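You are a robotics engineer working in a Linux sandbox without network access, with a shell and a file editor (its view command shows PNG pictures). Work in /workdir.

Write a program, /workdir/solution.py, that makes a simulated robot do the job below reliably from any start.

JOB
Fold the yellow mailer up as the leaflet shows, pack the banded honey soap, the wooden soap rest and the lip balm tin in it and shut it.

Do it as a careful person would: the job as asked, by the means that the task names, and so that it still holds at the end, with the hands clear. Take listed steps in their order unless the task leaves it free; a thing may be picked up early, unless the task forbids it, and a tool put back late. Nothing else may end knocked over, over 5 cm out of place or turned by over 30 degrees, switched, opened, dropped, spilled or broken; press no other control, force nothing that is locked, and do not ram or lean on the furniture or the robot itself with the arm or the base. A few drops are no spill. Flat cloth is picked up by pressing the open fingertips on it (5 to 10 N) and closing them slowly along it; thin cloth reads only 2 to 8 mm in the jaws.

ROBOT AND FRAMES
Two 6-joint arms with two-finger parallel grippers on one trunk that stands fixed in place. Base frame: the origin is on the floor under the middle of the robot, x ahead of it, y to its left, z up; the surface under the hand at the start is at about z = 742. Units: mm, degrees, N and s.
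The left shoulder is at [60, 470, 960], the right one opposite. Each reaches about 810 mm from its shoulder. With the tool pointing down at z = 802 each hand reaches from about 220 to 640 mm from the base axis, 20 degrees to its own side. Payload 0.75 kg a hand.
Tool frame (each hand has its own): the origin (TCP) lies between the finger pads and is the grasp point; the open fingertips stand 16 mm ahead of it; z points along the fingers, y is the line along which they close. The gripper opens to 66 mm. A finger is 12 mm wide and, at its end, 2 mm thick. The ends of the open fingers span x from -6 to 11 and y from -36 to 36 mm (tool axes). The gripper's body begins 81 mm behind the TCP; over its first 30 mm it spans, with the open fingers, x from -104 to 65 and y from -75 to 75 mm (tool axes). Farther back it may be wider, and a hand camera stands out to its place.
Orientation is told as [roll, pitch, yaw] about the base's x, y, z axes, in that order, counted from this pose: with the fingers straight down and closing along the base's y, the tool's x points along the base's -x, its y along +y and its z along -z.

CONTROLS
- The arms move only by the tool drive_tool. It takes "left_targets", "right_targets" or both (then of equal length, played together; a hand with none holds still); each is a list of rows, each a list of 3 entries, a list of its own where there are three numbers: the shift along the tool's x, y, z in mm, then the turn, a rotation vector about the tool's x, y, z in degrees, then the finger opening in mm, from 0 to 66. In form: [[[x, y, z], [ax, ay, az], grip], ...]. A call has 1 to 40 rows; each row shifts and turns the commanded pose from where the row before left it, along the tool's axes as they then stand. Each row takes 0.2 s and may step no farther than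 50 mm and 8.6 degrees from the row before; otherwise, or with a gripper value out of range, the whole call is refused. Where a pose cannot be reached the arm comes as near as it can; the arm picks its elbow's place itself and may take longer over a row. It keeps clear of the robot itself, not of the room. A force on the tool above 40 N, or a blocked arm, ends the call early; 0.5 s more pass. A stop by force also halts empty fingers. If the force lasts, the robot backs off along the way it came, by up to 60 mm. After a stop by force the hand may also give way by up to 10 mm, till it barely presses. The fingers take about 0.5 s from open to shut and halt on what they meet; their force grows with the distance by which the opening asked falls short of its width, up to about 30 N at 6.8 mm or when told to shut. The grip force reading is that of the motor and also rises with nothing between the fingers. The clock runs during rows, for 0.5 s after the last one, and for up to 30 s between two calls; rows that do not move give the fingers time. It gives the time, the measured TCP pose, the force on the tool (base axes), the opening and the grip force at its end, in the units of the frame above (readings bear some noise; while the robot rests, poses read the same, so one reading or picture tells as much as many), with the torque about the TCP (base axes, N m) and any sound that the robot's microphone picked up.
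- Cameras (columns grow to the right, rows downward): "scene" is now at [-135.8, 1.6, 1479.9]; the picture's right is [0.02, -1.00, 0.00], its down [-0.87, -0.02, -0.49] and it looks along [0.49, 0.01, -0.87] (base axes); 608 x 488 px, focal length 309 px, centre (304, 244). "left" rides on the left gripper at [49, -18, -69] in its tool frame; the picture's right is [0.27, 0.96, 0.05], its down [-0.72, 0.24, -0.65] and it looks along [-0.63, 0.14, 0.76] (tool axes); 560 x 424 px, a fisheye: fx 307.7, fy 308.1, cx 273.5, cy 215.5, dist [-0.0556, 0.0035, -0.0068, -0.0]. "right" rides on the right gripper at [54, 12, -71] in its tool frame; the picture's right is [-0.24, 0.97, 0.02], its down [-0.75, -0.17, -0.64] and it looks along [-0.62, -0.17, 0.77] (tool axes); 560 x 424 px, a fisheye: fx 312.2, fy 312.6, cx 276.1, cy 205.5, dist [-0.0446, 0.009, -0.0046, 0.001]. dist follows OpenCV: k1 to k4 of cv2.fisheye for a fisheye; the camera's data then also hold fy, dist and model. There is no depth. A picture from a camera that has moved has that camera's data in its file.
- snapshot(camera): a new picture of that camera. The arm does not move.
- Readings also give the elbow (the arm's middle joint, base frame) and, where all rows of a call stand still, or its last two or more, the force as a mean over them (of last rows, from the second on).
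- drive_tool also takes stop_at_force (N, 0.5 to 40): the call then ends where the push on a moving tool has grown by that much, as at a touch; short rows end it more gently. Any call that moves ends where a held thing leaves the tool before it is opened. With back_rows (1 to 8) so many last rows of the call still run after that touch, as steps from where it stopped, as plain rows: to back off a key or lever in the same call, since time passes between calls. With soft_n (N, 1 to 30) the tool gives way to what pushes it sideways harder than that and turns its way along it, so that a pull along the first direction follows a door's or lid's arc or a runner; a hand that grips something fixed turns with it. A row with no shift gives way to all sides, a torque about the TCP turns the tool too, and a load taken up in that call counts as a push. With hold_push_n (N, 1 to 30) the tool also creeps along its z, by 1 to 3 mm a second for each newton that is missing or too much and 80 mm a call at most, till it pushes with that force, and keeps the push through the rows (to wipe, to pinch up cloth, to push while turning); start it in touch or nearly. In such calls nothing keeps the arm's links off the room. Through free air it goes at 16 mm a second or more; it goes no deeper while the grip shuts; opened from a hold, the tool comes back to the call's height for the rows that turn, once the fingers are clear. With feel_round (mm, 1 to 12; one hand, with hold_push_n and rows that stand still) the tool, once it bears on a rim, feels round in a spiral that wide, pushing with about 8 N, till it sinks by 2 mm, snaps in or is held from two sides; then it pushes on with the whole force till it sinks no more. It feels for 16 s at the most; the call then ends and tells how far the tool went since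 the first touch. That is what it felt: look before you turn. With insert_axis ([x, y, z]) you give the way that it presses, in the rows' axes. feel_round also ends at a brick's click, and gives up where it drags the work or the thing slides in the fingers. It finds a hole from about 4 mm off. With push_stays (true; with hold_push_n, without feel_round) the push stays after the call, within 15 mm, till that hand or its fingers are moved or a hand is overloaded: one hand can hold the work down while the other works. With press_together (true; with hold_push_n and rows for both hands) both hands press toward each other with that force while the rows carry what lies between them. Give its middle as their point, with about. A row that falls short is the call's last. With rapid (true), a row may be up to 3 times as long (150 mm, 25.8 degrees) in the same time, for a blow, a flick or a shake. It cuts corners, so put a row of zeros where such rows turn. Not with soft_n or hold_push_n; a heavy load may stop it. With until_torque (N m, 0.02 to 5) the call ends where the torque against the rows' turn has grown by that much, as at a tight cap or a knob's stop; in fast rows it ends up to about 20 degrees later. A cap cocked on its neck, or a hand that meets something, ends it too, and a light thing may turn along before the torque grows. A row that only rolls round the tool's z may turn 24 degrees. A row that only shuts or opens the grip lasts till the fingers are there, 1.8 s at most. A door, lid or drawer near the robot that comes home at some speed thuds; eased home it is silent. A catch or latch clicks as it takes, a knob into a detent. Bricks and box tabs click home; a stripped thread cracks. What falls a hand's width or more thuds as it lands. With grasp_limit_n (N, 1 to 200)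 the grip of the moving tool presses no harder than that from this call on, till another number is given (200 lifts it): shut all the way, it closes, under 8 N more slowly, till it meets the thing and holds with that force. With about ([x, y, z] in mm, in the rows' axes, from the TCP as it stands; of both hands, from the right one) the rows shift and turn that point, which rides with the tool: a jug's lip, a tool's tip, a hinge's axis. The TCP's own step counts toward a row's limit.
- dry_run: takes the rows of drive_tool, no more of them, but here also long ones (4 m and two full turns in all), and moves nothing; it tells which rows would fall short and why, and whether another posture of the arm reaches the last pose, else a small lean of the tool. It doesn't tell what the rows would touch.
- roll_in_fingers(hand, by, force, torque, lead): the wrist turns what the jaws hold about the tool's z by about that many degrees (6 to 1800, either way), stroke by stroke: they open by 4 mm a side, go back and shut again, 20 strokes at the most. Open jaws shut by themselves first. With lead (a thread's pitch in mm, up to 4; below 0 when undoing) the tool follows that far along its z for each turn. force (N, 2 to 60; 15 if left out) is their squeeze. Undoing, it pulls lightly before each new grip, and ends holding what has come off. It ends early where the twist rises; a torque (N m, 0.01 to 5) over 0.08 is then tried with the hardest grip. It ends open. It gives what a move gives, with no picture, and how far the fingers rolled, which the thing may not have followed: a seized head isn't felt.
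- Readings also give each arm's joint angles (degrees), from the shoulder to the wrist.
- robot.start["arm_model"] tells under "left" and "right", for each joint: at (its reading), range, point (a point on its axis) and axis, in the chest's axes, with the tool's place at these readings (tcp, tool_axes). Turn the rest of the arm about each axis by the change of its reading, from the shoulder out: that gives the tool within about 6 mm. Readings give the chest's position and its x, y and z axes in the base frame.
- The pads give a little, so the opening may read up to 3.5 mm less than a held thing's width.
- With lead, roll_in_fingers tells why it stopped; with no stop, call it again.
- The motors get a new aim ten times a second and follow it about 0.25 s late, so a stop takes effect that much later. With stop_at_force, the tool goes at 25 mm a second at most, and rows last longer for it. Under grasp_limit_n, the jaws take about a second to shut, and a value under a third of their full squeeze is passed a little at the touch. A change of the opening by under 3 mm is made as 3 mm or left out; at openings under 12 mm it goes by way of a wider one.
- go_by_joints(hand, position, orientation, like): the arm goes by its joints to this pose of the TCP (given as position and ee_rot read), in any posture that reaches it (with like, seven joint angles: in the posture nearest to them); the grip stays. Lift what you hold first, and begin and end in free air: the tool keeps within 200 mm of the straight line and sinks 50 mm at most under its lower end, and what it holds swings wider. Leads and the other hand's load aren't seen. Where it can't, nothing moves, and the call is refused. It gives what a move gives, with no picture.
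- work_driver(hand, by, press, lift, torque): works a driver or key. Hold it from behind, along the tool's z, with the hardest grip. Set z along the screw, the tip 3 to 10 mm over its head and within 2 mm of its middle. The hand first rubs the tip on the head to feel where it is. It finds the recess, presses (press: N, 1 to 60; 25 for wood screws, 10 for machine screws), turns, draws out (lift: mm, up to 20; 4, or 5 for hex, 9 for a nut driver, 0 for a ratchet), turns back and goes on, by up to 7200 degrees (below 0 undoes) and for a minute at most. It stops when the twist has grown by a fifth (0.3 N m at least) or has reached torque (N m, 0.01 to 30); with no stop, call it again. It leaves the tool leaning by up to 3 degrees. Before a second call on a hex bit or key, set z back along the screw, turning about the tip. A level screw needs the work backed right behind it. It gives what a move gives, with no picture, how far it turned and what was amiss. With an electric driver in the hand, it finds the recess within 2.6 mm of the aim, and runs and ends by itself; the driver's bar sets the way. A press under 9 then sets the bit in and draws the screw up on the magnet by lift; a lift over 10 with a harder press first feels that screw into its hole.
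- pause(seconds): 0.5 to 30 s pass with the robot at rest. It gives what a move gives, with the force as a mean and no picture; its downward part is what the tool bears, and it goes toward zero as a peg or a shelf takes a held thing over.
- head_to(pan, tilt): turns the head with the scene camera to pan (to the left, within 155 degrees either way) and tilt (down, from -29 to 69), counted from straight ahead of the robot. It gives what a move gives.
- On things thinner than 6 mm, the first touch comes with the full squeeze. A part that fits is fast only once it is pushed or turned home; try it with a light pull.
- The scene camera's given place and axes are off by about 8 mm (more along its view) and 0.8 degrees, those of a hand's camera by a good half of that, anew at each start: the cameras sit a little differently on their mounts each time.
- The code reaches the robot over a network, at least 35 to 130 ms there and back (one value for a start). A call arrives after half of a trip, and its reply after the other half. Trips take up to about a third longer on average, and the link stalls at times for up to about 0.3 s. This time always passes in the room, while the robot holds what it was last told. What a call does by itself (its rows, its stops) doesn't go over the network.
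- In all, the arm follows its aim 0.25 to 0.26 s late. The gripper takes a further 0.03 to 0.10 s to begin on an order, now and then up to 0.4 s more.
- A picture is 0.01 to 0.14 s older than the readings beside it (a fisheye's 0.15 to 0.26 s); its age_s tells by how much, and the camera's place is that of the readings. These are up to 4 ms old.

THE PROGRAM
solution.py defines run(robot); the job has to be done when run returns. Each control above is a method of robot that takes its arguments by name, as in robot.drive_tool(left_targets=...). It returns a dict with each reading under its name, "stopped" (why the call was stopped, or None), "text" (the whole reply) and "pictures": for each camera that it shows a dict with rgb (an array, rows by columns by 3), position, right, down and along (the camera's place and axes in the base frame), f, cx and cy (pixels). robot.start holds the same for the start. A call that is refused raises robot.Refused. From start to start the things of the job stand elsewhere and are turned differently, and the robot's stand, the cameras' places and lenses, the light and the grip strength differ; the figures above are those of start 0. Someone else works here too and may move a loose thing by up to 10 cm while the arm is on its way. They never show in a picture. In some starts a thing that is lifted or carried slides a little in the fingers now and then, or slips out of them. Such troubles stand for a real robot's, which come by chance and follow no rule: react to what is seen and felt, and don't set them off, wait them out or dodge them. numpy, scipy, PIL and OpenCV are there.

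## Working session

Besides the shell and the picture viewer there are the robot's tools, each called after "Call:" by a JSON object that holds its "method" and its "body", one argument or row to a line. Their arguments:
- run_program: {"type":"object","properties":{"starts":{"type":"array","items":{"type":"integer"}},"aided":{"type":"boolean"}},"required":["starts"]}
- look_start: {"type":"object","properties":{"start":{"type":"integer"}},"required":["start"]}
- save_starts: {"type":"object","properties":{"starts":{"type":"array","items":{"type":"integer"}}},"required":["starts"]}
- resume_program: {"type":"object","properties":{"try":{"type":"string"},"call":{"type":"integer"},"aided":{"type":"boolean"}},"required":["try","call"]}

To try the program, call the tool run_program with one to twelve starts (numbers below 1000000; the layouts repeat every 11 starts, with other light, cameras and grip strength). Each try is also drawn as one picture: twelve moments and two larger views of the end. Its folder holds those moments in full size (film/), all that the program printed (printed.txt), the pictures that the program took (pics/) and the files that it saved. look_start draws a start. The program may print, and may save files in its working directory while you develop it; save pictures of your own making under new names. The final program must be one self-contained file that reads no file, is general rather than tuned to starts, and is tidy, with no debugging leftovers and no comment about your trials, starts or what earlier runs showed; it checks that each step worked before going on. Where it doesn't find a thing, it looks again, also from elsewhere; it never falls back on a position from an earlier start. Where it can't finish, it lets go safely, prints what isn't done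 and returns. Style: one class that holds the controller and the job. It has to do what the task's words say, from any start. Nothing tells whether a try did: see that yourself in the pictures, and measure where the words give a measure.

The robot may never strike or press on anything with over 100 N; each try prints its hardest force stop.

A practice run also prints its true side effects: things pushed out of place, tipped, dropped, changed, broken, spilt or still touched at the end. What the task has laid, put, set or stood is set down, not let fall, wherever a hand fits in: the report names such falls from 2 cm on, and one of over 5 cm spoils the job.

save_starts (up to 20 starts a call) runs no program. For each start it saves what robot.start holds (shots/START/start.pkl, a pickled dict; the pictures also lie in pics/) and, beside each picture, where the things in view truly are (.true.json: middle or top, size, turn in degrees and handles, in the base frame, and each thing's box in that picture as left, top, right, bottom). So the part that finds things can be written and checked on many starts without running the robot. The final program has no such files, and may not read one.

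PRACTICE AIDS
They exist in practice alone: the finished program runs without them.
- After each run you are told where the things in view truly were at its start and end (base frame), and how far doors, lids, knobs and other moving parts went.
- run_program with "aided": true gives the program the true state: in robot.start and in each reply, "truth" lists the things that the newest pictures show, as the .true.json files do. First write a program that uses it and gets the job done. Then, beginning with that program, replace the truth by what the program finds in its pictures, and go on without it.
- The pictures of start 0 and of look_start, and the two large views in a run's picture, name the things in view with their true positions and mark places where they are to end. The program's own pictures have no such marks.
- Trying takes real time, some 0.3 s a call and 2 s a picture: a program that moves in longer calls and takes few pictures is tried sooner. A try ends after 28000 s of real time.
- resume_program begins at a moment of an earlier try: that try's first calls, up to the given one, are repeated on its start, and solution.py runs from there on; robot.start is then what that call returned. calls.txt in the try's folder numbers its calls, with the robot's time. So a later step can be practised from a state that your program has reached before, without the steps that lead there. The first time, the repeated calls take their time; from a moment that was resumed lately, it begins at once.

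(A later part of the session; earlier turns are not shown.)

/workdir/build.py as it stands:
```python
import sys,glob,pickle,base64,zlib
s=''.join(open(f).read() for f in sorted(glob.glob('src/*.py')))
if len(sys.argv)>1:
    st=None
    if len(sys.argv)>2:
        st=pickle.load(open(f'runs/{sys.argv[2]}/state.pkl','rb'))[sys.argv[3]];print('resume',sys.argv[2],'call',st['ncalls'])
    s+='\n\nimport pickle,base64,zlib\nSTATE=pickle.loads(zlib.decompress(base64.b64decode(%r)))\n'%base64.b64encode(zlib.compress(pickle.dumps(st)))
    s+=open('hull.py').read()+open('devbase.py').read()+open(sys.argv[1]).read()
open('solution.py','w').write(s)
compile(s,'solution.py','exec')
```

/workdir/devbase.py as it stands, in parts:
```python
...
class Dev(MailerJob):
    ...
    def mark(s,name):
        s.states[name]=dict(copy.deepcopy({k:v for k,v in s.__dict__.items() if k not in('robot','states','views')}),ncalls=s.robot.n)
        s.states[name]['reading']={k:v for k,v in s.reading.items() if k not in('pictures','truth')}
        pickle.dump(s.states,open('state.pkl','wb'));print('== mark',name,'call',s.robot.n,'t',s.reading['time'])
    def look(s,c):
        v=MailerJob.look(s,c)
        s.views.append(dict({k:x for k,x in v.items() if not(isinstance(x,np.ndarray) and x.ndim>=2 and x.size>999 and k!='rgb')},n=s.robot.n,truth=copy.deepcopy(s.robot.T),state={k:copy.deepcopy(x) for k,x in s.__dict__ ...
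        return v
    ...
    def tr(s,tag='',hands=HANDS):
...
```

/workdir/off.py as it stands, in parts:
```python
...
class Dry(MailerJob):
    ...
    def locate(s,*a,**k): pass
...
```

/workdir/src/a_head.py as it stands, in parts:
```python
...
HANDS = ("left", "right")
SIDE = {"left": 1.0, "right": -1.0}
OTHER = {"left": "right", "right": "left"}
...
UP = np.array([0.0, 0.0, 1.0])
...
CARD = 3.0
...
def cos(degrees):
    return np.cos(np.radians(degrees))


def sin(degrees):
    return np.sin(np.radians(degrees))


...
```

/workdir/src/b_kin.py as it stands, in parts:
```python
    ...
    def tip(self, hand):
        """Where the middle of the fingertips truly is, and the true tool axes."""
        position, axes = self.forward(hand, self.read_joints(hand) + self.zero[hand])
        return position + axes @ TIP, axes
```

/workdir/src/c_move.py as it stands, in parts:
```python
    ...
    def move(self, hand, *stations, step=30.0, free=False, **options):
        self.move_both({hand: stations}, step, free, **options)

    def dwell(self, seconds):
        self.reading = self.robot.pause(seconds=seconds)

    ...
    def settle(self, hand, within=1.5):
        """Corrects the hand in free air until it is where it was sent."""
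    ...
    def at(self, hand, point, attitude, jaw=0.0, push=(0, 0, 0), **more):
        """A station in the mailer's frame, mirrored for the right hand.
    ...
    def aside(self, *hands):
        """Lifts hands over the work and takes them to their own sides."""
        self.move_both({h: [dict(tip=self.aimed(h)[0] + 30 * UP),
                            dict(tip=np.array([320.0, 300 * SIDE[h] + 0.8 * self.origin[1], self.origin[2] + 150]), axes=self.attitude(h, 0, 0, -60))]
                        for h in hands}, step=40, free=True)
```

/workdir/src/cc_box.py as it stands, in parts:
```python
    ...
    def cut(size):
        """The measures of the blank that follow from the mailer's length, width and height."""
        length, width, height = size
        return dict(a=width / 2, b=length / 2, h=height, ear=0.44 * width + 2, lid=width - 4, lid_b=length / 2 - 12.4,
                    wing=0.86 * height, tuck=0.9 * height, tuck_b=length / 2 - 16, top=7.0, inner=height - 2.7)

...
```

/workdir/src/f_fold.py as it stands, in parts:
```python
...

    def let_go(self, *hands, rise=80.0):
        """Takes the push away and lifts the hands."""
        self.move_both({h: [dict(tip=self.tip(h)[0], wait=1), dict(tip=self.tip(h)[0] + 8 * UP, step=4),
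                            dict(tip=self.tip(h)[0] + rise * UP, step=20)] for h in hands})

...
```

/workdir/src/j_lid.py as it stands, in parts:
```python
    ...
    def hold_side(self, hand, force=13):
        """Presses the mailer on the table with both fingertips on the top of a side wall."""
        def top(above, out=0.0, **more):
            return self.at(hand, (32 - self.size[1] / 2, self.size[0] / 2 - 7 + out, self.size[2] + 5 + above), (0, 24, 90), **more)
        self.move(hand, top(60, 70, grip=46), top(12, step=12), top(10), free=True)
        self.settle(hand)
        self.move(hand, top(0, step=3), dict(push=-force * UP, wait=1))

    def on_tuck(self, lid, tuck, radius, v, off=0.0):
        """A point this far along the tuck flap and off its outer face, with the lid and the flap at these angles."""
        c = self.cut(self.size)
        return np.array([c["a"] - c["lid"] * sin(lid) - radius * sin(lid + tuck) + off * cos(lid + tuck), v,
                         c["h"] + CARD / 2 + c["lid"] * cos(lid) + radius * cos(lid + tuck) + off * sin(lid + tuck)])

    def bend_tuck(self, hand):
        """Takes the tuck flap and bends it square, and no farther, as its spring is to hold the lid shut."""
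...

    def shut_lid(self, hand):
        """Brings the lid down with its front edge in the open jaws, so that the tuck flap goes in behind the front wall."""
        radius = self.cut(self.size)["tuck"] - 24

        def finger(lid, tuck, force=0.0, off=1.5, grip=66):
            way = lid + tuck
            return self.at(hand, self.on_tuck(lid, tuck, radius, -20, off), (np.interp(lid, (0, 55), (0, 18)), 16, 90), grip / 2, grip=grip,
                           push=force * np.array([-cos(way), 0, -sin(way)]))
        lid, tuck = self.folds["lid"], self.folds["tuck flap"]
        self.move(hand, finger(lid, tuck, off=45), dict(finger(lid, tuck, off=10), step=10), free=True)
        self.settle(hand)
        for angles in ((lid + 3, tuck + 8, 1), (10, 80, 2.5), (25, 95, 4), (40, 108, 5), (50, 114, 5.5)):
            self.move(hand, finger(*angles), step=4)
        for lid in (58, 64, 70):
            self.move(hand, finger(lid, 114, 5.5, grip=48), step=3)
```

```bash
cd /workdir && cat off.py hull.py p mont.py; cat > e8.py <<'E'

def experiment(J):
    J.look('scene');J.locate();J.hold_side('right');J.locate();J.bend_tuck('left');J.look('scene');J.locate();J.mark('tuck')
    J.shut_lid('left');J.look('scene');J.look('left');J.look('right');J.mark('entry')
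E
python3 build.py e8.py 054_start0 wings
```

```text
"""offline helpers: J = job object with a saved state"""
import pickle,glob,numpy as np,cv2
np.set_printoptions(precision=1,suppress=True,linewidth=200)
exec(''.join(open(f).read() for f in sorted(glob.glob('/workdir/src/*.py'))))
exec(open('/workdir/hull.py').read())
def load(run,mark):
    J=MailerJob.__new__(MailerJob);J.folds=dict.fromkeys(CREASES,0.);J.__dict__.update(pickle.load(open(f'/workdir/runs/{run}/state.pkl','rb'))[mark]);return J
def save(im,n='m'): cv2.imwrite(f'/workdir/view/{n}.png',np.ascontiguousarray(im[...,::-1]))
def chk(J,h,st,grip=0,folds=None,tag='',lim=8):
    q=J.joints_for(h,st['tip'],st['axes']);w=st['tip']-st['axes'][:,2]*216
    print(tag,h[0],'str %.0f'%J.stretch(h,st['tip'],st['axes']),'wx %.0f'%w[0],'q',q[3:].round().astype(int),near(J,h,st['tip'],st['axes'],st.get('grip',grip),folds,lim))
import sys
class Dry(MailerJob):
    """plays steps with perfect tracking and reports environment / joint / hand-hand trouble"""
    def __init__(s,X=380,Y=0,size=(212,114,61),z=735,yaw=0,folds={},show=False):
        st=pickle.load(open('/workdir/shots/0/start.pkl','rb'));MailerJob.__init__(s,type('R',(),dict(start=st)))
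        s.origin=np.array([X,Y,z],float);s.size=np.array(size,float);s.yaw=yaw;s.touches=[0];s.folds.update(folds);s.show=show
        for h in HANDS: s.aim[h]=s.command[h]=s.joints_for(h,np.array([320,300*SIDE[h]+.8*Y,z+150.]),s.attitude(h,0,0,-60))
        s.aims={h:[] for h in HANDS};print('##',X,Y,size)
    def read_joints(s,h): return s.aim[h] if hasattr(s,'aims') else MailerJob.read_joints(s,h)
    def motor_aim(s,h): s.aims[h].append(s.aim[h]);return MailerJob.motor_aim(s,h)
    def locate(s,*a,**k): pass
    def settle(s,*a,**k): pass
    def dwell(s,*a,**k): pass
    def move_both(s,st,step=30.,free=False,**o):
        f=sys._getframe(1)
        while f.f_code.co_name=='move': f=f.f_back
        s.aims={h:[s.aim[h]] for h in HANDS};P={h:s.plan(h,p,step) for h,p in st.items()};w={}
        def low(k,v,lim):
            if v<lim: w[k]=min(w.get(k,1e9),round(v))
        n=max(map(len,P.values()))
        for k in range(n):
            S={}
            for h in HANDS:
                A=s.aims[h];q=A[min(k+1,len(A)-1)];g=P[h][min(k,len(P[h])-1)][1] if h in P else s.grip[h]
                p,R=s.forward(h,q);S[h]=(p+R@TIP,R,g)
                if h not in P: continue
                m=np.minimum(q-JOINT_LOW,JOINT_HIGH-q);low(f'{h[0]} q{m.argmin()+1}lim',m.min(),3);low(h[0]+' jump',-np.abs(q-A[min(k,len(A)-1)]).max(),-22)
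                b=S[h][0]-110*R[:,2]
                if b[2]<900: low(h[0]+' keepout',b[0],245)
                for nm,C in cloud(s,h,*S[h]).items():
                    if nm[0]!='f': low(f'{h[0]} {nm}/table',C[:,2].min()-s.origin[2],24)
                    low(f'{h[0]} {nm}/plat',np.hypot(np.maximum(C[:,0]-170,0),np.maximum(np.abs(C[:,2]-815)-20,0)).min(),12)
            if k%2==0 or k==n-1: d=apart(s,S['left'],S['right']);low(f'hands {d[1]}/{d[2]}',d[0],14)
        for h in P: s.grip[h]=P[h][-1][1]
        if w or s.show: print(f.f_code.co_name,f.f_lineno-f.f_code.co_firstlineno,n,w,*[(s.in_mailer(s.aimed(h)[0]).round(),s.aim[h].round(),near(s,h,*s.aimed(h),s.grip[h])) for h in P if s.show])
CASES=[(380,0,(212,114,61)),(380,100,(186,113,54)),(390,100,(210,99,58))]
class Rec(Dry):
    """records the stations' end poses of a step"""
    def __init__(s,*a,**k):
        import io,contextlib
        with contextlib.redirect_stdout(io.StringIO()): Dry.__init__(s,*a,**k)
        s.rec={h:[] for h in HANDS}
    def move_both(s,st,step=30.,free=False,**o):
        for h,P in st.items():
            for p in P:
                s.grip[h]=s.plan(h,[p],step)[-1][1];s.rec[h].append((*s.aimed(h),s.grip[h],s.aim[h]))
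def card_gap(J,h,tip,axes,grip,folds=None,skip=('base',)):
    best=(99,'','');PP=J.panels(folds)
    for k,P in cloud(J,h,tip,axes,grip).items():
        Q=J.in_mailer(P)
        if k[0]!='f': best=min(best,(Q[:,2].min()-5,k,'table'))
        for n,(C,nn) in PP.items():
            if n in skip: continue
            m=(np.abs((Q-C[0])@nn)<best[0]+2)&(Q>C.min(0)-best[0]-2).all(1)&(Q<C.max(0)+best[0]+2).all(1)
            if m.any(): best=min(best,(poly_dist(Q[m],C,nn).min(),k,n))
    return (round(best[0]),)+best[1:]
def best_hold(step,cands,folds,hfolds=None,top=6):
    """step(J,hand); candidates (u,v,att); worst clearance over CASES and both hands"""
    S=[]
    for c in CASES:
        for h in HANDS:
            R=Rec(*c,folds=folds);step(R,h)
            S.append((R,OTHER[h],cKDTree(np.vstack([np.vstack(list(cloud(R,h,*r[:3]).values()))[::2] for r in R.rec[h]]))))
    out=[]
    for u,v,att in cands:
        w=(99,)
        for R,h,T in S:
            st=R.at(h,(u,v,4),att);q=R.joints_for(h,st['tip'],st['axes'])
            d=T.query(np.vstack(list(cloud(R,h,st['tip'],st['axes'],0).values()))[::2],distance_upper_bound=60)[0].min()
            w=min(w,(round(min(d,60)*.7),'hands'),card_gap(R,h,st['tip'],st['axes'],0,hfolds),(round(abs(q[4])),'q5'),(round(175-abs(q[5])),'q6'))
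            if len(out)>=top and w[0]<sorted(out)[-top][0][0]: break
        out.append((w,u,v,att))
    for o in sorted(out)[::-1][:top]: print(o)
from scipy.spatial import cKDTree
def _box(x,y,z,d=6):
    g=np.stack(np.meshgrid(*[np.linspace(a,b,int(abs(b-a)/d)+2) for a,b in (x,y,z)]),-1).reshape(-1,3)
    return g[np.any([np.isclose(g[:,i],e) for i,r in enumerate((x,y,z)) for e in r],0)]
_BODY=dict(rail=_box((-30,22),(-76,76),(-122,-90)),motor=_box((-42,20),(-20,20),(-230,-120)),d405=np.vstack([_box((-120,-65),(-22,22),(-155,-110)),_box((-65,-40),(-12,12),(-150,-130))]),cam=_box((42,63),(-22,22),(-110,-90)))
def hull(grip):
    f=[]
    for z in np.arange(0,91,3.):
        x0=np.interp(z,[0,68,76],[-4,-32,-24]);x1=np.interp(z,[0,66,76],[6,24,16]);y0=np.interp(z,[0,70],[0,6]);y1=np.interp(z,[0,50,70],[1.5,22,25])
        for x in np.linspace(x0,x1,int((x1-x0)/5)+2):
            for y in (y0,(y0+y1)/2,y1): f.append((x,y+grip/2,-z))
    f=np.array(f)
    return dict(_BODY,fp=f,fm=f*[1,-1,1])
def poly_dist(P,C,n):
    A=C;B=np.roll(C,-1,0);E=B-A;D=P[:,None]-A
    s=(np.cross(E,D)@n);ins=(s>=0).all(1)|(s<=0).all(1)
    t=np.clip((D*E).sum(-1)/(E*E).sum(-1),0,1)
    return np.where(ins,np.abs(D[:,0]@n),np.linalg.norm(D-t[...,None]*E,axis=-1).min(1))-1.5
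def cloud(J,h,tip,axes,grip):
    c={k:tip+p@axes.T for k,p in hull(grip).items()}
    q=J.joints_for(h,tip,axes)+J.zero[h];el=SHOULDER*[1,SIDE[h],1]+turn(2,q[0])@turn(1,q[1])@UPPER_ARM
    c['arm']=el+_box((-25,25),(-32,32),(0,320),12)@(turn(2,q[0])@turn(1,q[1]+q[2])).T
    return c
def near(J,h,tip,axes,grip,folds=None,lim=4):
    out=[]
    for k,P in cloud(J,h,tip,axes,grip).items():
        Q=J.in_mailer(P)
        if Q[:,2].min()<lim+3 and k[0]!='f': out.append(f'{k}/table {Q[:,2].min():.0f}')
        d=np.hypot(np.maximum(P[:,0]-170,0),np.maximum(np.abs(P[:,2]-815)-20,0)).min()
        if d<lim+6: out.append(f'{k}/PLAT {d:.0f}')
        for n,(C,nn) in J.panels(folds).items():
            d=poly_dist(Q,C,nn);i=d.argmin()
            if d[i]<lim: out.append(f"{k}{(tip-P[i])@axes[:,2]:.0f}/{''.join(w[0] for w in n.split()) if ' ' in n else n} {d[i]:.0f}")
    return ','.join(out)
def apart(J,L,R):
    a,b=cloud(J,'left',*L),cloud(J,'right',*R);T={k:cKDTree(p) for k,p in b.items()}
    return min((round(T[m].query(p)[0].min()),k,m) for k,p in a.items() for m in b)
#!/bin/bash
n=$(ls -d /workdir/runs/* | tail -1 | sed 's/_.*//')
for d in ${n}_*; do echo "## $d"; sed 's/  */ /g; s/\[ /[/g' $d/printed.txt | cut -c1-${1:-260}; done
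import sys
from PIL import Image, ImageDraw
def mont(files,out,cols=3,scale=1.0,rot=False,crop=None):
    ims=[]
    for f in files:
        im=Image.open(f).convert('RGB')
        if crop: im=im.crop(crop)
        if rot and 'scene' not in f: im=im.rotate(180)
        im=im.resize((int(im.width*scale),int(im.height*scale)),Image.LANCZOS)
        ImageDraw.Draw(im).text((3,3),'/'.join(f.split('/')[-3:]).replace('pics/',''),fill=(255,0,0))
        ims.append(im)
    w=max(i.width for i in ims);h=max(i.height for i in ims)
    W=Image.new('RGB',(w*min(cols,len(ims)),h*((len(ims)+cols-1)//cols)))
    for k,im in enumerate(ims): W.paste(im,((k%cols)*w,(k//cols)*h))
    W.save(out)
if __name__=='__main__':
    import argparse
    a=argparse.ArgumentParser();a.add_argument('files',nargs='+');a.add_argument('-o',default='view/m.png');a.add_argument('-c',type=int,default=3);a.add_argument('-s',type=float,default=1);a.add_argument('-r',action='store_true');a.add_argument('--crop',type=int,nargs=4)
    a=a.parse_args();mont(a.files,a.o,a.c,a.s,a.r,a.crop)
resume 054_start0 call 233
```

Call:
{"method": "resume_program", "body": {
  "try": "054_start0",
  "call": 233,
  "aided": true
}}

```text
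start 0: the program ran to its end; ended at 765 s after 24 calls; force stops 0; side effects: gift lid is still touched; gift flap is still touched; gift right roll is still touched; picture: runs/055_start0/film.png
truly, at the start (base frame, mm): yellow mailer middle [333.0, -40.0, 744.0], turned -99.0 degrees; banded honey soap middle [450.0, 317.0, 753.0], turned 56.0 degrees; yellow mailer inside top [337.0, -41.0, 745.0], turned -99.0 degrees; wooden soap rest middle [491.0, -316.0, 751.0], turned 89.0 degrees; lip balm tin middle [370.0, -297.0, 752.0], turned -73.0 degrees; yellow mailer left outer wall middle [355.0, 95.0, 744.0], turned to -0.0 degrees (shut 90.0, open 0.0); yellow mailer left wall top middle [360.0, 128.0, 744.0], turned to 0.0 degrees (shut 90.0, open 0.0); yellow mailer left front ear middle [268.0, 99.0, 744.0], turned to -0.0 degrees (shut 90.0, open 0.0); yellow mailer left inner wall middle [365.0, 161.0, 744.0], turned to 0.0 degrees (shut 90.0, open 0.0); yellow mailer left back ear middle [438.0, 72.0, 744.0], turned to 0.0 degrees (shut 90.0, open 0.0); yellow mailer front wall middle [246.0, -26.0, 744.0], turned to 0.0 degrees (shut 90.0, open 0.0); yellow mailer back wall middle [419.0, -55.0, 744.0], turned to -0.0 degrees (shut 90.0, open 0.0); yellow mailer right inner wall middle [300.0, -242.0, 744.0], turned to 0.0 degrees (shut 90.0, open 0.0); yellow mailer right wall top middle [305.0, -209.0, 744.0], turned to 0.0 degrees (shut 90.0, open 0.0); yellow mailer right outer wall middle [311.0, -175.0, 744.0], turned to 0.0 degrees (shut 90.0, open 0.0); yellow mailer left lid wing middle [523.0, 47.0, 744.0], turned to 0.0 degrees (shut 90.0, open 0.0)
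truly, at the end (base frame, mm): yellow mailer middle [387.0, 13.0, 744.0], turned -99.0 degrees; wooden soap rest middle [382.0, -29.0, 754.0], turned 169.0 degrees; lip balm tin middle [383.0, -31.0, 771.0], turned -53.0 degrees; yellow mailer tuck flap middle [350.0, 19.0, 839.0], turned to 115.4 degrees (shut 90.0, open 0.0); yellow mailer right wall top middle [370.0, -88.0, 805.0], turned to 93.6 degrees (shut 90.0, open 0.0); yellow mailer right lid wing middle [372.0, -75.0, 817.0], turned to 102.5 degrees (shut 90.0, open 0.0); yellow mailer lid middle [400.0, 11.0, 835.0], turned to 59.1 degrees (shut 90.0, open 0.0); yellow mailer right front ear middle [339.0, -83.0, 773.0], turned to 89.7 degrees (shut 90.0, open 0.0); yellow mailer right outer wall middle [369.0, -91.0, 775.0], turned to 90.0 degrees (shut 90.0, open 0.0); yellow mailer right inner wall middle [371.0, -85.0, 775.0], turned to 86.4 degrees (shut 90.0, open 0.0); yellow mailer right back ear middle [403.0, -94.0, 774.0], turned to 89.7 degrees (shut 90.0, open 0.0); yellow mailer front wall middle [331.0, 22.0, 774.0], turned to 90.5 degrees (shut 90.0, open 0.0); yellow mailer back wall middle [444.0, 4.0, 775.0], turned to 87.7 degrees (shut 90.0, open 0.0); yellow mailer left wall top middle [404.0, 115.0, 805.0], turned to 87.1 degrees (shut 90.0, open 0.0); yellow mailer left inner wall middle [403.0, 111.0, 775.0], turned to 92.3 degrees (shut 90.0, open 0.0); yellow mailer left front ear middle [372.0, 120.0, 773.0], turned to 89.5 degrees (shut 90.0, open 0.0)
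truly, parts that move: yellow mailer left outer wall turns from 90 (shut) to 0 (open) degrees: -0 at the start, -0 to 89.6 on the way, 89.6 at the end; yellow mailer left wall top turns from 90 (shut) to 0 (open) degrees: 0 at the start, 0 to 87.1 on the way, 87.1 at the end; yellow mailer left front ear turns from 90 (shut) to 0 (open) degrees: -0 at the start, -0 to 89.5 on the way, 89.5 at the end; yellow mailer left inner wall turns from 90 (shut) to 0 (open) degrees: 0 at the start, 0 to 92.3 on the way, 92.3 at the end; yellow mailer left back ear turns from 90 (shut) to 0 (open) degrees: 0 at the start, 0 to 0 on the way, 0 at the end; yellow mailer front wall turns from 90 (shut) to 0 (open) degrees: 0 at the start, 0 to 90.6 on the way, 90.5 at the end; yellow mailer back wall turns from 90 (shut) to 0 (open) degrees: -0 at the start, -0 to 91.3 on the way, 87.7 at the end; yellow mailer right inner wall turns from 90 (shut) to 0 (open) degrees: 0 at the start, 0 to 86.4 on the way, 86.4 at the end
```

```bash
cd /workdir && ./p; ls runs/055_start0/pics | tail -8; python3 mont.py $(ls runs/055_start0/pics/*.png | tail -3) $(ls runs/055_start0/film/*.png | tail -1) -c 2 -s 1
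```

```text
## /workdir/runs/055_start0
237 hold_side: R[-25 -98 66] m[0 1 0] F[0 0 18] g46:0 <fp3/row 2,fp-0/rwt 0,fp-0/riw 2,fm-0/rfe 2,fm3/row 2,fm0/rwt 0,fm-0/riw 2> bw=90 fw=90 liw=92 llw=103 low=90 lwt=87 riw=86 rlw=103 row=90 rwt=93
240 bend_tuck: L[56 19 174] m[-4 0 2] F[0 0 8] g2:30 <fp0/tf -0,fm0/tf -1> bw=88 lid=-2 tf=89
242 bend_tuck: L[3 51 222] m[-4 1 0] F[1 -2 -1] g40:0 <> lid=-0 tf=51
== mark tuck call 243 t 739.9
247 shut_lid: L[60 -18 195] m[1 1 4] F[3 -2 3] g66:0 <fp-0/tf 1> bw=90 lid=3 tf=56
248 shut_lid: L[40 -19 178] m[0 1 4] F[4 -3 4] g66:0 <fp0/tf 0> lid=8 tf=76
249 shut_lid: L[18 -18 159] m[3 2 6] F[2 -4 5] g66:0 <fp0/tf -1> lid=21 tf=92
250 shut_lid: L[6 -17 140] m[5 2 11] F[0 -4 5] g66:0 <fp-0/tf -1> lid=33 tf=106
251 shut_lid: L[2 -13 126] m[7 5 13] F[-2 -3 4] g66:1 <fp-0/tf -1> lid=36 tf=115
252 shut_lid: L[-11 -14 111] m[9 5 13] F[-2 -3 4] g48:1 <fp-0/tf -0> box[2 -1 0] y0 t0 lid=46
253 shut_lid: L[-15 -14 97] m[7 5 10] F[-3 -1 5] g49:1 <fp0/tf -1,fm-0/lid 0> box[2 -1 0] y0 t0 lid=53
254 shut_lid: L[-14 -14 91] m[9 5 14] F[-7 3 9] g50:5 <fp0/tf -1,fm0/lid -1> box[2 -1 0] y0 t0 bw=88 lid=59
== mark entry call 257 t 764.7
. 
298_scene.json
298_scene.png
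310_scene.json
310_scene.png
311_left.json
311_left.png
312_right.json
312_right.png
```

View /workdir/view/m.png

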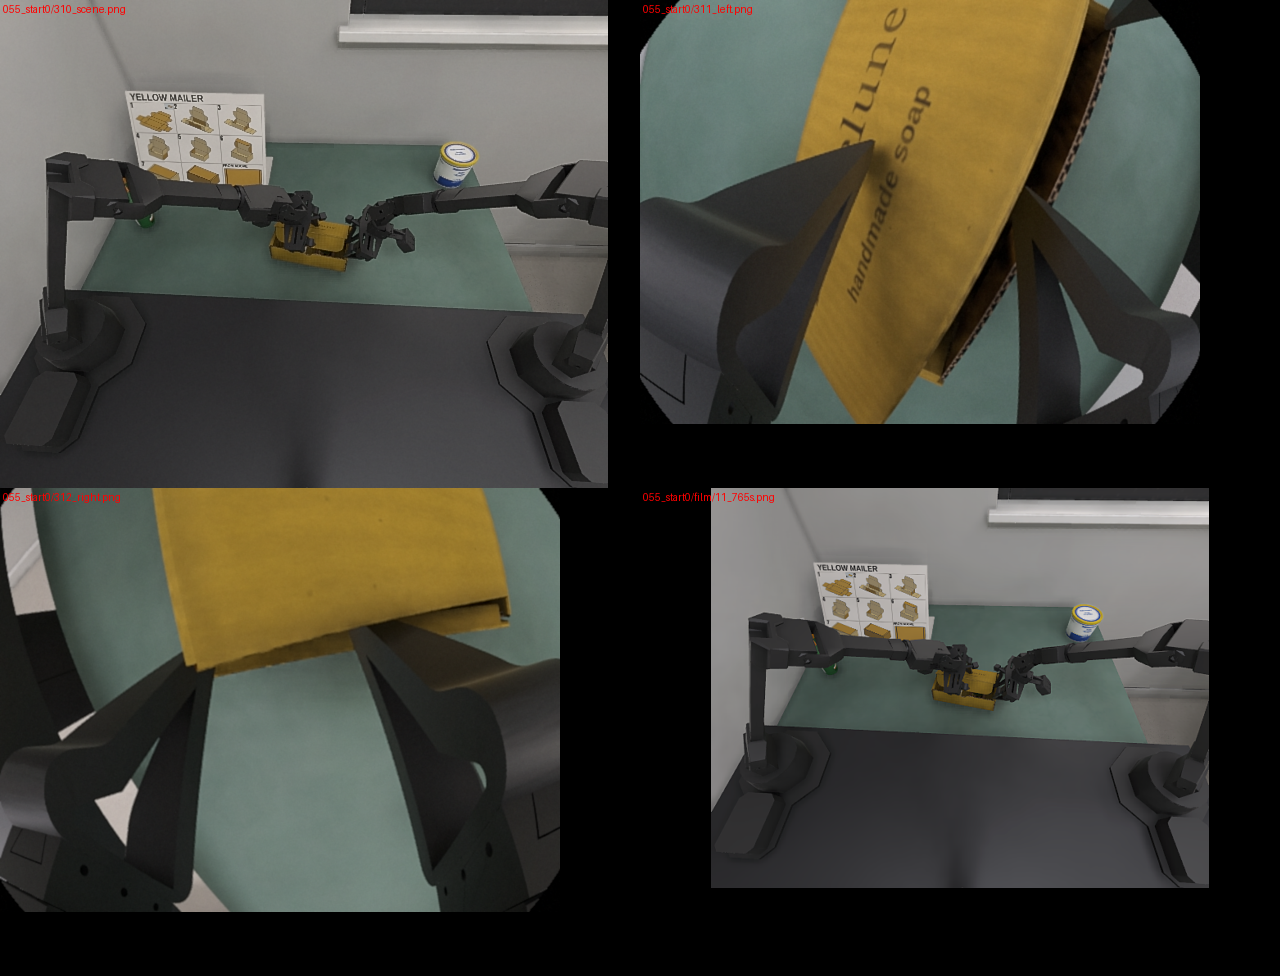

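```bash
cd /workdir && python3 - <<'E'
s=open('src/j_lid.py').read()
i=s.index('    def shut_lid')
s=s[:i]+'''    def shut_lid(self, hand):
        """Brings the lid down with its front edge in the open jaws, so that the tuck flap goes in behind the front wall."""
        c = self.cut(self.size)

        def near_finger(lid, tuck, force=0.0, off=1.5):
            way = lid + tuck
            ahead, grip, down = np.interp(lid, (30, 70), (0, 15)), np.interp(lid, (10, 45), (66, 40)), np.interp(lid, (25, 58), (0, 4))
            return self.at(hand, self.on_tuck(lid, tuck, c["tuck"] - 26, -20, off), (ahead, 16, 90), grip / 2, grip=grip,
                           push=(-force * cos(way), 0, -force * sin(way) - down))

        def far_finger(lid, force, ahead=-5, grip=66, **more):
            radius = c["lid"] - 38
            point = (c["a"] - radius * sin(lid), -20, c["h"] + CARD + radius * cos(lid))
            return self.at(hand, point, (ahead, 16, 90), -grip / 2, grip=grip, push=-force * UP, **more)
        lid, tuck = self.folds["lid"], self.folds["tuck flap"]
        self.move(hand, near_finger(lid, tuck, off=45), dict(near_finger(lid, tuck, off=10), step=10), free=True)
        self.settle(hand)
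        self.move(hand, *[near_finger(*angles) for angles in ((lid + 3, tuck + 8, 1), (10, 80, 2.5), (25, 95, 4), (40, 108, 5))], step=4)
        for lid in (50, 58, 64, 70):
            self.move(hand, near_finger(lid, 114, 5), step=3)
        self.move(hand, far_finger(74, 3, 0, 44), step=3)
        self.move(hand, far_finger(76, 3), step=3)
        self.move(hand, far_finger(90, 5), step=3)
        self.move(hand, far_finger(90, 11), step=3)
        self.dwell(8)
        self.let_go(hand, rise=50)
'''
open('src/j_lid.py','w').write(s)
E
cat > e8.py <<'E'

def experiment(J):
    J.look('scene');J.locate()
    J.shut_lid('left');J.tr('shut');J.let_go('right');J.aside(*HANDS);J.dwell(10);J.look('scene');J.tr('end');J.mark('shut')
E
python3 build.py e8.py 055_start0 tuck
```

```text
resume 055_start0 call 243
```

Call:
{"method": "resume_program", "body": {
  "try": "055_start0",
  "call": 243,
  "aided": true
}}

```text
start 0: the program ran to its end; ended at 800 s after 19 calls; force stops 0; side effects: none; picture: runs/056_start0/film.png
truly, at the start (base frame, mm): yellow mailer middle [333.0, -40.0, 744.0], turned -99.0 degrees; banded honey soap middle [450.0, 317.0, 753.0], turned 56.0 degrees; yellow mailer inside top [337.0, -41.0, 745.0], turned -99.0 degrees; wooden soap rest middle [491.0, -316.0, 751.0], turned 89.0 degrees; lip balm tin middle [370.0, -297.0, 752.0], turned -73.0 degrees; yellow mailer left outer wall middle [355.0, 95.0, 744.0], turned to -0.0 degrees (shut 90.0, open 0.0); yellow mailer left wall top middle [360.0, 128.0, 744.0], turned to 0.0 degrees (shut 90.0, open 0.0); yellow mailer left front ear middle [268.0, 99.0, 744.0], turned to -0.0 degrees (shut 90.0, open 0.0); yellow mailer left inner wall middle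 [365.0, 161.0, 744.0], turned to 0.0 degrees (shut 90.0, open 0.0); yellow mailer left back ear middle [438.0, 72.0, 744.0], turned to 0.0 degrees (shut 90.0, open 0.0); yellow mailer front wall middle [246.0, -26.0, 744.0], turned to 0.0 degrees (shut 90.0, open 0.0); yellow mailer back wall middle [419.0, -55.0, 744.0], turned to -0.0 degrees (shut 90.0, open 0.0); yellow mailer right inner wall middle [300.0, -242.0, 744.0], turned to 0.0 degrees (shut 90.0, open 0.0); yellow mailer right wall top middle [305.0, -209.0, 744.0], turned to 0.0 degrees (shut 90.0, open 0.0); yellow mailer right outer wall middle [311.0, -175.0, 744.0], turned to 0.0 degrees (shut 90.0, open 0.0); yellow mailer left lid wing middle [523.0, 47.0, 744.0], turned to 0.0 degrees (shut 90.0, open 0.0)
truly, at the end (base frame, mm): yellow mailer right wall top middle [369.0, -86.0, 805.0], turned to 94.3 degrees (shut 90.0, open 0.0); yellow mailer left wall top middle [400.0, 117.0, 805.0], turned to 87.1 degrees (shut 90.0, open 0.0); yellow mailer right lid wing middle [367.0, -73.0, 804.0], turned to 102.6 degrees (shut 90.0, open 0.0); yellow mailer right outer wall middle [369.0, -90.0, 775.0], turned to 89.6 degrees (shut 90.0, open 0.0); yellow mailer left lid wing middle [394.0, 105.0, 804.0], turned to 102.5 degrees (shut 90.0, open 0.0); yellow mailer left outer wall middle [401.0, 120.0, 775.0], turned to 89.6 degrees (shut 90.0, open 0.0); surface cleaner bottle middle [467.0, 537.0, 855.0], turned 35.0 degrees; yellow mailer tuck flap middle [334.0, 23.0, 818.0], turned to 103.1 degrees (shut 90.0, open 0.0); yellow mailer lid middle [389.0, 15.0, 825.0], turned to 68.2 degrees (shut 90.0, open 0.0); yellow mailer front wall middle [328.0, 24.0, 774.0], turned to 89.2 degrees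 (shut 90.0, open 0.0); yellow mailer back wall middle [441.0, 7.0, 775.0], turned to 90.8 degrees (shut 90.0, open 0.0); mailer leaflet middle [698.0, 383.0, 875.0], turned -90.0 degrees; soda crystals tub middle [711.0, -449.0, 798.0], turned -81.0 degrees
truly, parts that move: yellow mailer left outer wall turns from 90 (shut) to 0 (open) degrees: -0 at the start, -0 to 89.6 on the way, 89.6 at the end; yellow mailer left wall top turns from 90 (shut) to 0 (open) degrees: 0 at the start, 0 to 87.1 on the way, 87.1 at the end; yellow mailer left front ear turns from 90 (shut) to 0 (open) degrees: -0 at the start, -0 to -0 on the way, -0 at the end; yellow mailer left inner wall turns from 90 (shut) to 0 (open) degrees: 0 at the start, 0 to 92.3 on the way, 92.3 at the end; yellow mailer left back ear turns from 90 (shut) to 0 (open) degrees: 0 at the start, 0 to 0 on the way, 0 at the end; yellow mailer front wall turns from 90 (shut) to 0 (open) degrees: 0 at the start, 0 to 90.5 on the way, 89.2 at the end; yellow mailer back wall turns from 90 (shut) to 0 (open) degrees: -0 at the start, -0 to 91.3 on the way, 90.8 at the end; yellow mailer right inner wall turns from 90 (shut) to 0 (open) degrees: 0 at the start, 0 to 0 on the way, 0 at the end
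```

```bash
cd /workdir && ./p
```

```text
## /workdir/runs/056_start0
248 shut_lid: L[-2 -14 129] m[7 5 4] F[1 -5 4] g42:2 <fp-0/tf -0,fm0/lid -0> bw=91 fw=90 liw=92 llw=103 low=90 lwt=87 lid=28 rlw=102 row=90 rwt=93 tf=115
249 shut_lid: L[-7 -15 123] m[10 5 15] F[-2 -1 11] g41:7 <fp-0/tf -1,fm0/lid -0> lid=34
250 shut_lid: L[-15 -15 109] m[7 4 13] F[-3 -1 9] g41:6 <fp-0/tf -1,fm-0/lid -0> lid=46
251 shut_lid: L[-17 -15 100] m[7 4 14] F[-5 -1 9] g41:6 <fp0/tf -1,fm0/lid -1> bw=88 lid=56
252 shut_lid: L[-21 -16 90] m[6 4 14] F[-4 1 8] g41:5 <fp-0/tf -1,fm0/lid -1> lid=65
253 shut_lid: L[-28 -14 87] m[6 6 3] F[1 1 3] g45:3 <fp12/lid 3,fp-0/tf -0,fm0/lid -1> bw=91 lid=68 rlw=106 tf=104
254 shut_lid: L[-36 -12 88] m[9 8 4] F[2 1 4] g66:1 <fm-0/lid -1> 
255 shut_lid: L[-37 -12 83] m[11 7 16] F[-5 8 26] g65:0 <fm-0/lid -1> lid=74 rlw=113 tf=101
256 shut_lid: L[-37 -12 83] m[11 7 16] F[-4 9 28] g65:0 <fm0/lid -1> 
258 shut: L[-35 -8 134] m[1 4 2] F[1 -1 -2] g66:0 <> R[-25 -99 66] m[1 0 -1] F[-1 -1 25] g46:1 <fp9/lid 0,fp3/row 2,fp-0/rwt -0,fp0/riw 2,fp9/rlw 0,fm21/lid 2,fm0/tf 3,fm-0/rfe 2,fm3/row 2,fm-0/rwt 0,fm0/riw 2> rlw=116
262 end: L[-117 285 154] m[-1 3 4] F[1 0 0] g66:0 <> R[-16 -312 151] m[1 -2 1] F[2 2 -1] g46:0 <> lid=68 rlw=103 tf=103
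== mark shut call 262 t 799.6
. 
```

```bash
cd /workdir && python3 - <<'E'
s=open('src/j_lid.py').read()
i=s.index('        self.move(hand, *[near_finger(*angles)')
j=s.index('        self.move(hand, far_finger(74')
s=s[:i]+'''        self.move(hand, *[near_finger(*angles) for angles in ((lid + 3, tuck + 8, 1), (10, 78, 2.5), (25, 92, 3.5), (40, 104, 3.5), (52, 110, 3))], step=4)
        self.let_go(OTHER[hand], rise=30, out=50)
        for lid in (58, 64, 70):
            self.move(hand, near_finger(lid, 112, 3), step=3)
'''+s[j:]
open('src/j_lid.py','w').write(s)
s=open('src/f_fold.py').read()
s=s.replace('''def let_go(self, *hands, rise=80.0):''','''def let_go(self, *hands, rise=80.0, out=0.0):''').replace('''dict(tip=self.tip(h)[0] + rise * UP, step=20)] for h in hands})''','''dict(tip=self.tip(h)[0] + (0, out * SIDE[h], rise), step=20)] for h in hands})''')
open('src/f_fold.py','w').write(s)
E
cat > e8.py <<'E'

def experiment(J):
    J.look('scene');J.locate()
    J.shut_lid('left');J.look('scene');J.tr('shut');J.aside(*HANDS);J.dwell(10);J.look('scene');J.tr('end');J.mark('shut')
E
python3 build.py e8.py 055_start0 tuck
```

```text
resume 055_start0 call 243
```

Call:
{"method": "resume_program", "body": {
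  "try": "055_start0",
  "call": 243,
  "aided": true
}}

```text
start 0: the program ran to its end; ended at 799 s after 20 calls; force stops 0; side effects: none; picture: runs/057_start0/film.png
truly, at the start (base frame, mm): yellow mailer middle [333.0, -40.0, 744.0], turned -99.0 degrees; banded honey soap middle [450.0, 317.0, 753.0], turned 56.0 degrees; yellow mailer inside top [337.0, -41.0, 745.0], turned -99.0 degrees; wooden soap rest middle [491.0, -316.0, 751.0], turned 89.0 degrees; lip balm tin middle [370.0, -297.0, 752.0], turned -73.0 degrees; yellow mailer left outer wall middle [355.0, 95.0, 744.0], turned to -0.0 degrees (shut 90.0, open 0.0); yellow mailer left wall top middle [360.0, 128.0, 744.0], turned to 0.0 degrees (shut 90.0, open 0.0); yellow mailer left front ear middle [268.0, 99.0, 744.0], turned to -0.0 degrees (shut 90.0, open 0.0); yellow mailer left inner wall middle [365.0, 161.0, 744.0], turned to 0.0 degrees (shut 90.0, open 0.0); yellow mailer left back ear middle [438.0, 72.0, 744.0], turned to 0.0 degrees (shut 90.0, open 0.0); yellow mailer front wall middle [246.0, -26.0, 744.0], turned to 0.0 degrees (shut 90.0, open 0.0); yellow mailer back wall middle [419.0, -55.0, 744.0], turned to -0.0 degrees (shut 90.0, open 0.0); yellow mailer right inner wall middle [300.0, -242.0, 744.0], turned to 0.0 degrees (shut 90.0, open 0.0); yellow mailer right wall top middle [305.0, -209.0, 744.0], turned to 0.0 degrees (shut 90.0, open 0.0); yellow mailer right outer wall middle [311.0, -175.0, 744.0], turned to 0.0 degrees (shut 90.0, open 0.0); yellow mailer left lid wing middle [523.0, 47.0, 744.0], turned to 0.0 degrees (shut 90.0, open 0.0)
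truly, at the end (base frame, mm): yellow mailer middle [394.0, 13.0, 744.0], turned -101.0 degrees; banded honey soap middle [406.0, 57.0, 756.0], turned -9.0 degrees; yellow mailer inside top [399.0, 12.0, 745.0], turned -101.0 degrees; wooden soap rest middle [389.0, -29.0, 754.0], turned 168.0 degrees; lip balm tin middle [390.0, -30.0, 771.0], turned -53.0 degrees; yellow mailer right wall top middle [375.0, -88.0, 805.0], turned to 92.9 degrees (shut 90.0, open 0.0); yellow mailer right lid wing middle [375.0, -75.0, 819.0], turned to 102.4 degrees (shut 90.0, open 0.0); yellow mailer right outer wall middle [375.0, -91.0, 775.0], turned to 89.6 degrees (shut 90.0, open 0.0); yellow mailer left wall top middle [413.0, 114.0, 805.0], turned to 87.1 degrees (shut 90.0, open 0.0); yellow mailer left lid wing middle [408.0, 102.0, 819.0], turned to 102.4 degrees (shut 90.0, open 0.0); yellow mailer right front ear middle [344.0, -82.0, 773.0], turned to 89.5 degrees (shut 90.0, open 0.0); yellow mailer right inner wall middle [376.0, -84.0, 775.0], turned to 86.4 degrees (shut 90.0, open 0.0); yellow mailer right back ear middle [406.0, -94.0, 772.0], turned to 89.5 degrees (shut 90.0, open 0.0); yellow mailer left outer wall middle [414.0, 118.0, 775.0], turned to 89.6 degrees (shut 90.0, open 0.0); yellow mailer left inner wall middle [413.0, 110.0, 775.0], turned to 92.3 degrees (shut 90.0, open 0.0); surface cleaner bottle middle [467.0, 537.0, 855.0], turned 35.0 degrees
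truly, parts that move: yellow mailer left outer wall turns from 90 (shut) to 0 (open) degrees: -0 at the start, -0 to 89.6 on the way, 89.6 at the end; yellow mailer left wall top turns from 90 (shut) to 0 (open) degrees: 0 at the start, 0 to 87.1 on the way, 87.1 at the end; yellow mailer left front ear turns from 90 (shut) to 0 (open) degrees: -0 at the start, -0 to 89.5 on the way, 89.5 at the end; yellow mailer left inner wall turns from 90 (shut) to 0 (open) degrees: 0 at the start, 0 to 92.3 on the way, 92.3 at the end; yellow mailer left back ear turns from 90 (shut) to 0 (open) degrees: 0 at the start, 0 to 0 on the way, 0 at the end; yellow mailer front wall turns from 90 (shut) to 0 (open) degrees: 0 at the start, 0 to 91.3 on the way, 90.9 at the end; yellow mailer back wall turns from 90 (shut) to 0 (open) degrees: -0 at the start, -0 to 91.3 on the way, 91.3 at the end; yellow mailer right inner wall turns from 90 (shut) to 0 (open) degrees: 0 at the start, 0 to 86.4 on the way, 86.4 at the end
```

```bash
cd /workdir && ./p
```

```text
## /workdir/runs/057_start0
249 shut_lid: L[-24 -20 109] m[-4 0 3] F[0 -5 3] g41:2 <fp-0/tf -1,fm0/lid 0> bw=91 fw=90 llw=102 lid=51 rbe=90 rfe=90 riw=86 rlw=102 row=90 rwt=93 tf=102
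251 shut_lid: L[-20 -13 99] m[3 6 2] F[1 -3 3] g39:2 <fp0/tf -1,fm0/lid -0> box[18 5 0] y0 t0 lid=62 tf=80
252 shut_lid: L[-22 -12 88] m[4 7 2] F[1 -3 3] g39:2 <fp0/tf -0,fm0/lid -1> box[21 4 0] y0 t0 lid=69 tf=73
253 shut_lid: L[-24 -12 79] m[4 7 3] F[1 -2 3] g39:1 <fp0/tf -0,fm0/lid -1> box[22 5 0] y1 t0 lid=76 tf=67
254 shut_lid: L[-31 -14 84] m[3 6 0] F[-1 3 2] g44:0 <fm0/lid -0> box[16 2 0] y0 t0 tf=58
255 shut_lid: L[-43 -15 85] m[3 5 0] F[0 1 2] g66:1 <fm-0/lid -0> box[10 1 0] y-2 t0 
256 shut_lid: L[-45 -14 71] m[3 5 3] F[0 2 12] g66:0 <fm0/lid -1> box[10 1 0] y-2 t0 lid=86 tf=47
257 shut_lid: L[-45 -14 70] m[3 6 3] F[-1 3 17] g65:0 <fm0/lid -1> box[10 1 0] y-2 t0 tf=44
260 shut: L[-44 -11 122] m[1 3 3] F[-1 0 -2] g66:0 <fm0/lid 1> R[-18 -148 96] m[0 -1 0] F[1 2 -1] g46:0 <> box[9 0 0] y-2 t0 lwt=87 lid=54 tf=46
263 end: L[-117 283 155] m[-1 2 5] F[3 -2 -1] g66:0 <> R[-16 -311 150] m[1 -1 0] F[1 2 -1] g46:0 <> box[9 0 0] y-2 t0 lfe=90 liw=92 low=90
== mark shut call 263 t 798.5
. 
```

```bash
cd /workdir && python3 - <<'E'
s=open('src/j_lid.py').read()
i=s.index('        self.move(hand, *[near_finger(*angles)')
j=s.index('        self.move(hand, far_finger(76')
s=s[:i]+'''        self.move(hand, *[near_finger(*angles) for angles in ((lid + 3, tuck + 8, 1), (10, 78, 2.5), (25, 92, 3.5), (40, 104, 4), (52, 112, 4.5))], step=4)
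        for lid in (58, 64, 71):
            self.move(hand, near_finger(lid, 112, 4.5), step=3)
        self.move(hand, far_finger(72, 3, 5, 44), step=3)
        self.let_go(OTHER[hand], rise=30, out=50)
'''+s[j:]
s=s.replace("self.size[0] / 2 - 7 + out","self.size[0] / 2 - 6 + out")
open('src/j_lid.py','w').write(s)
E
python3 build.py e8.py 055_start0 tuck
```

```text
resume 055_start0 call 243
```

Call:
{"method": "resume_program", "body": {
  "try": "055_start0",
  "call": 243,
  "aided": true
}}

```text
start 0: the program ran to its end; ended at 797 s after 18 calls; force stops 0; side effects: none; picture: runs/058_start0/film.png
truly, at the start (base frame, mm): yellow mailer middle [333.0, -40.0, 744.0], turned -99.0 degrees; banded honey soap middle [450.0, 317.0, 753.0], turned 56.0 degrees; yellow mailer inside top [337.0, -41.0, 745.0], turned -99.0 degrees; wooden soap rest middle [491.0, -316.0, 751.0], turned 89.0 degrees; lip balm tin middle [370.0, -297.0, 752.0], turned -73.0 degrees; yellow mailer left outer wall middle [355.0, 95.0, 744.0], turned to -0.0 degrees (shut 90.0, open 0.0); yellow mailer left wall top middle [360.0, 128.0, 744.0], turned to 0.0 degrees (shut 90.0, open 0.0); yellow mailer left front ear middle [268.0, 99.0, 744.0], turned to -0.0 degrees (shut 90.0, open 0.0); yellow mailer left inner wall middle [365.0, 161.0, 744.0], turned to 0.0 degrees (shut 90.0, open 0.0); yellow mailer left back ear middle [438.0, 72.0, 744.0], turned to 0.0 degrees (shut 90.0, open 0.0); yellow mailer front wall middle [246.0, -26.0, 744.0], turned to 0.0 degrees (shut 90.0, open 0.0); yellow mailer back wall middle [419.0, -55.0, 744.0], turned to -0.0 degrees (shut 90.0, open 0.0); yellow mailer right inner wall middle [300.0, -242.0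, 744.0], turned to 0.0 degrees (shut 90.0, open 0.0); yellow mailer right wall top middle [305.0, -209.0, 744.0], turned to 0.0 degrees (shut 90.0, open 0.0); yellow mailer right outer wall middle [311.0, -175.0, 744.0], turned to 0.0 degrees (shut 90.0, open 0.0); yellow mailer left lid wing middle [523.0, 47.0, 744.0], turned to 0.0 degrees (shut 90.0, open 0.0)
truly, at the end (base frame, mm): yellow mailer middle [381.0, 14.0, 744.0], turned -99.0 degrees; banded honey soap middle [392.0, 57.0, 756.0], turned -8.0 degrees; yellow mailer inside top [385.0, 14.0, 745.0], turned -99.0 degrees; wooden soap rest middle [377.0, -28.0, 754.0], turned 170.0 degrees; lip balm tin middle [378.0, -30.0, 771.0], turned -52.0 degrees; yellow mailer right wall top middle [365.0, -87.0, 805.0], turned to 92.9 degrees (shut 90.0, open 0.0); yellow mailer left wall top middle [397.0, 116.0, 805.0], turned to 87.1 degrees (shut 90.0, open 0.0); yellow mailer right outer wall middle [364.0, -90.0, 775.0], turned to 89.6 degrees (shut 90.0, open 0.0); yellow mailer right front ear middle [333.0, -82.0, 773.0], turned to 89.5 degrees (shut 90.0, open 0.0); yellow mailer right inner wall middle [365.0, -83.0, 775.0], turned to 86.4 degrees (shut 90.0, open 0.0); yellow mailer left outer wall middle [398.0, 119.0, 775.0], turned to 89.6 degrees (shut 90.0, open 0.0); yellow mailer right back ear middle [396.0, -92.0, 772.0], turned to 89.5 degrees (shut 90.0, open 0.0); yellow mailer right lid wing middle [367.0, -74.0, 781.0], turned to 102.4 degrees (shut 90.0, open 0.0); yellow mailer left inner wall middle [397.0, 112.0, 775.0], turned to 92.2 degrees (shut 90.0, open 0.0); yellow mailer left lid wing middle [396.0, 103.0, 781.0], turned to 102.4 degrees (shut 90.0, open 0.0); surface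 cleaner bottle middle [467.0, 537.0, 855.0], turned 35.0 degrees
truly, parts that move: yellow mailer left outer wall turns from 90 (shut) to 0 (open) degrees: -0 at the start, -0 to 89.6 on the way, 89.6 at the end; yellow mailer left wall top turns from 90 (shut) to 0 (open) degrees: 0 at the start, 0 to 87.1 on the way, 87.1 at the end; yellow mailer left front ear turns from 90 (shut) to 0 (open) degrees: -0 at the start, -0 to 89.5 on the way, 89.5 at the end; yellow mailer left inner wall turns from 90 (shut) to 0 (open) degrees: 0 at the start, 0 to 92.2 on the way, 92.2 at the end; yellow mailer left back ear turns from 90 (shut) to 0 (open) degrees: 0 at the start, 0 to 0 on the way, 0 at the end; yellow mailer front wall turns from 90 (shut) to 0 (open) degrees: 0 at the start, 0 to 90.5 on the way, 89.1 at the end; yellow mailer back wall turns from 90 (shut) to 0 (open) degrees: -0 at the start, -0 to 91.3 on the way, 91.3 at the end; yellow mailer right inner wall turns from 90 (shut) to 0 (open) degrees: 0 at the start, 0 to 86.4 on the way, 86.4 at the end
```

```bash
cd /workdir && ./p
```

```text
## /workdir/runs/058_start0
247 shut_lid: L[-21 -19 107] m[-1 1 1] F[-1 -5 4] g41:2 <fp0/tf -1,fm-0/lid -0> bw=91 fw=90 llw=102 lid=52 rbe=90 rfe=90 riw=86 rlw=102 row=90 rwt=93 tf=109
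248 shut_lid: L[-22 -17 101] m[1 2 5] F[-2 -4 6] g41:2 <fp0/tf -0,fm0/lid -1> lid=54 tf=112
249 shut_lid: L[-24 -17 96] m[2 2 9] F[-3 -2 7] g41:4 <fp-0/tf -1,fm0/lid -1> lid=60
250 shut_lid: L[-25 -17 80] m[2 2 5] F[-6 0 11] g41:4 <fp0/tf -1,fm0/lid -1> bw=88 lid=75 rlw=106 tf=110
251 shut_lid: L[-32 -14 84] m[2 6 0] F[0 1 2] g44:1 <fp0/tf 3,fm0/lid -0> bw=90 lid=72 rlw=108 tf=102
253 shut_lid: L[-42 -13 84] m[4 6 0] F[0 2 4] g66:0 <fm-0/lid -0> box[-4 -1 0] y0 t0 lid=74 rlw=102
254 shut_lid: L[-46 -13 65] m[2 7 -3] F[3 -1 4] g66:0 <fm-0/lid -1> box[-4 -1 0] y0 t0 lid=91 tf=88
255 shut_lid: L[-46 -13 64] m[2 7 -3] F[1 1 12] g66:0 <fm0/lid -1> box[-4 -1 0] y0 t0 
258 shut: L[-46 -9 115] m[0 4 1] F[1 -1 -2] g66:0 <> R[-17 -147 96] m[0 1 0] F[2 3 -2] g46:0 <> box[-4 -1 0] y0 t0 lwt=87
261 end: L[-117 283 154] m[-2 1 4] F[1 0 -1] g66:0 <> R[-17 -311 151] m[0 -1 1] F[2 1 0] g46:0 <> box[-4 -1 0] y0 t0 lfe=90 liw=92 low=90
== mark shut call 261 t 796.9
. 
```

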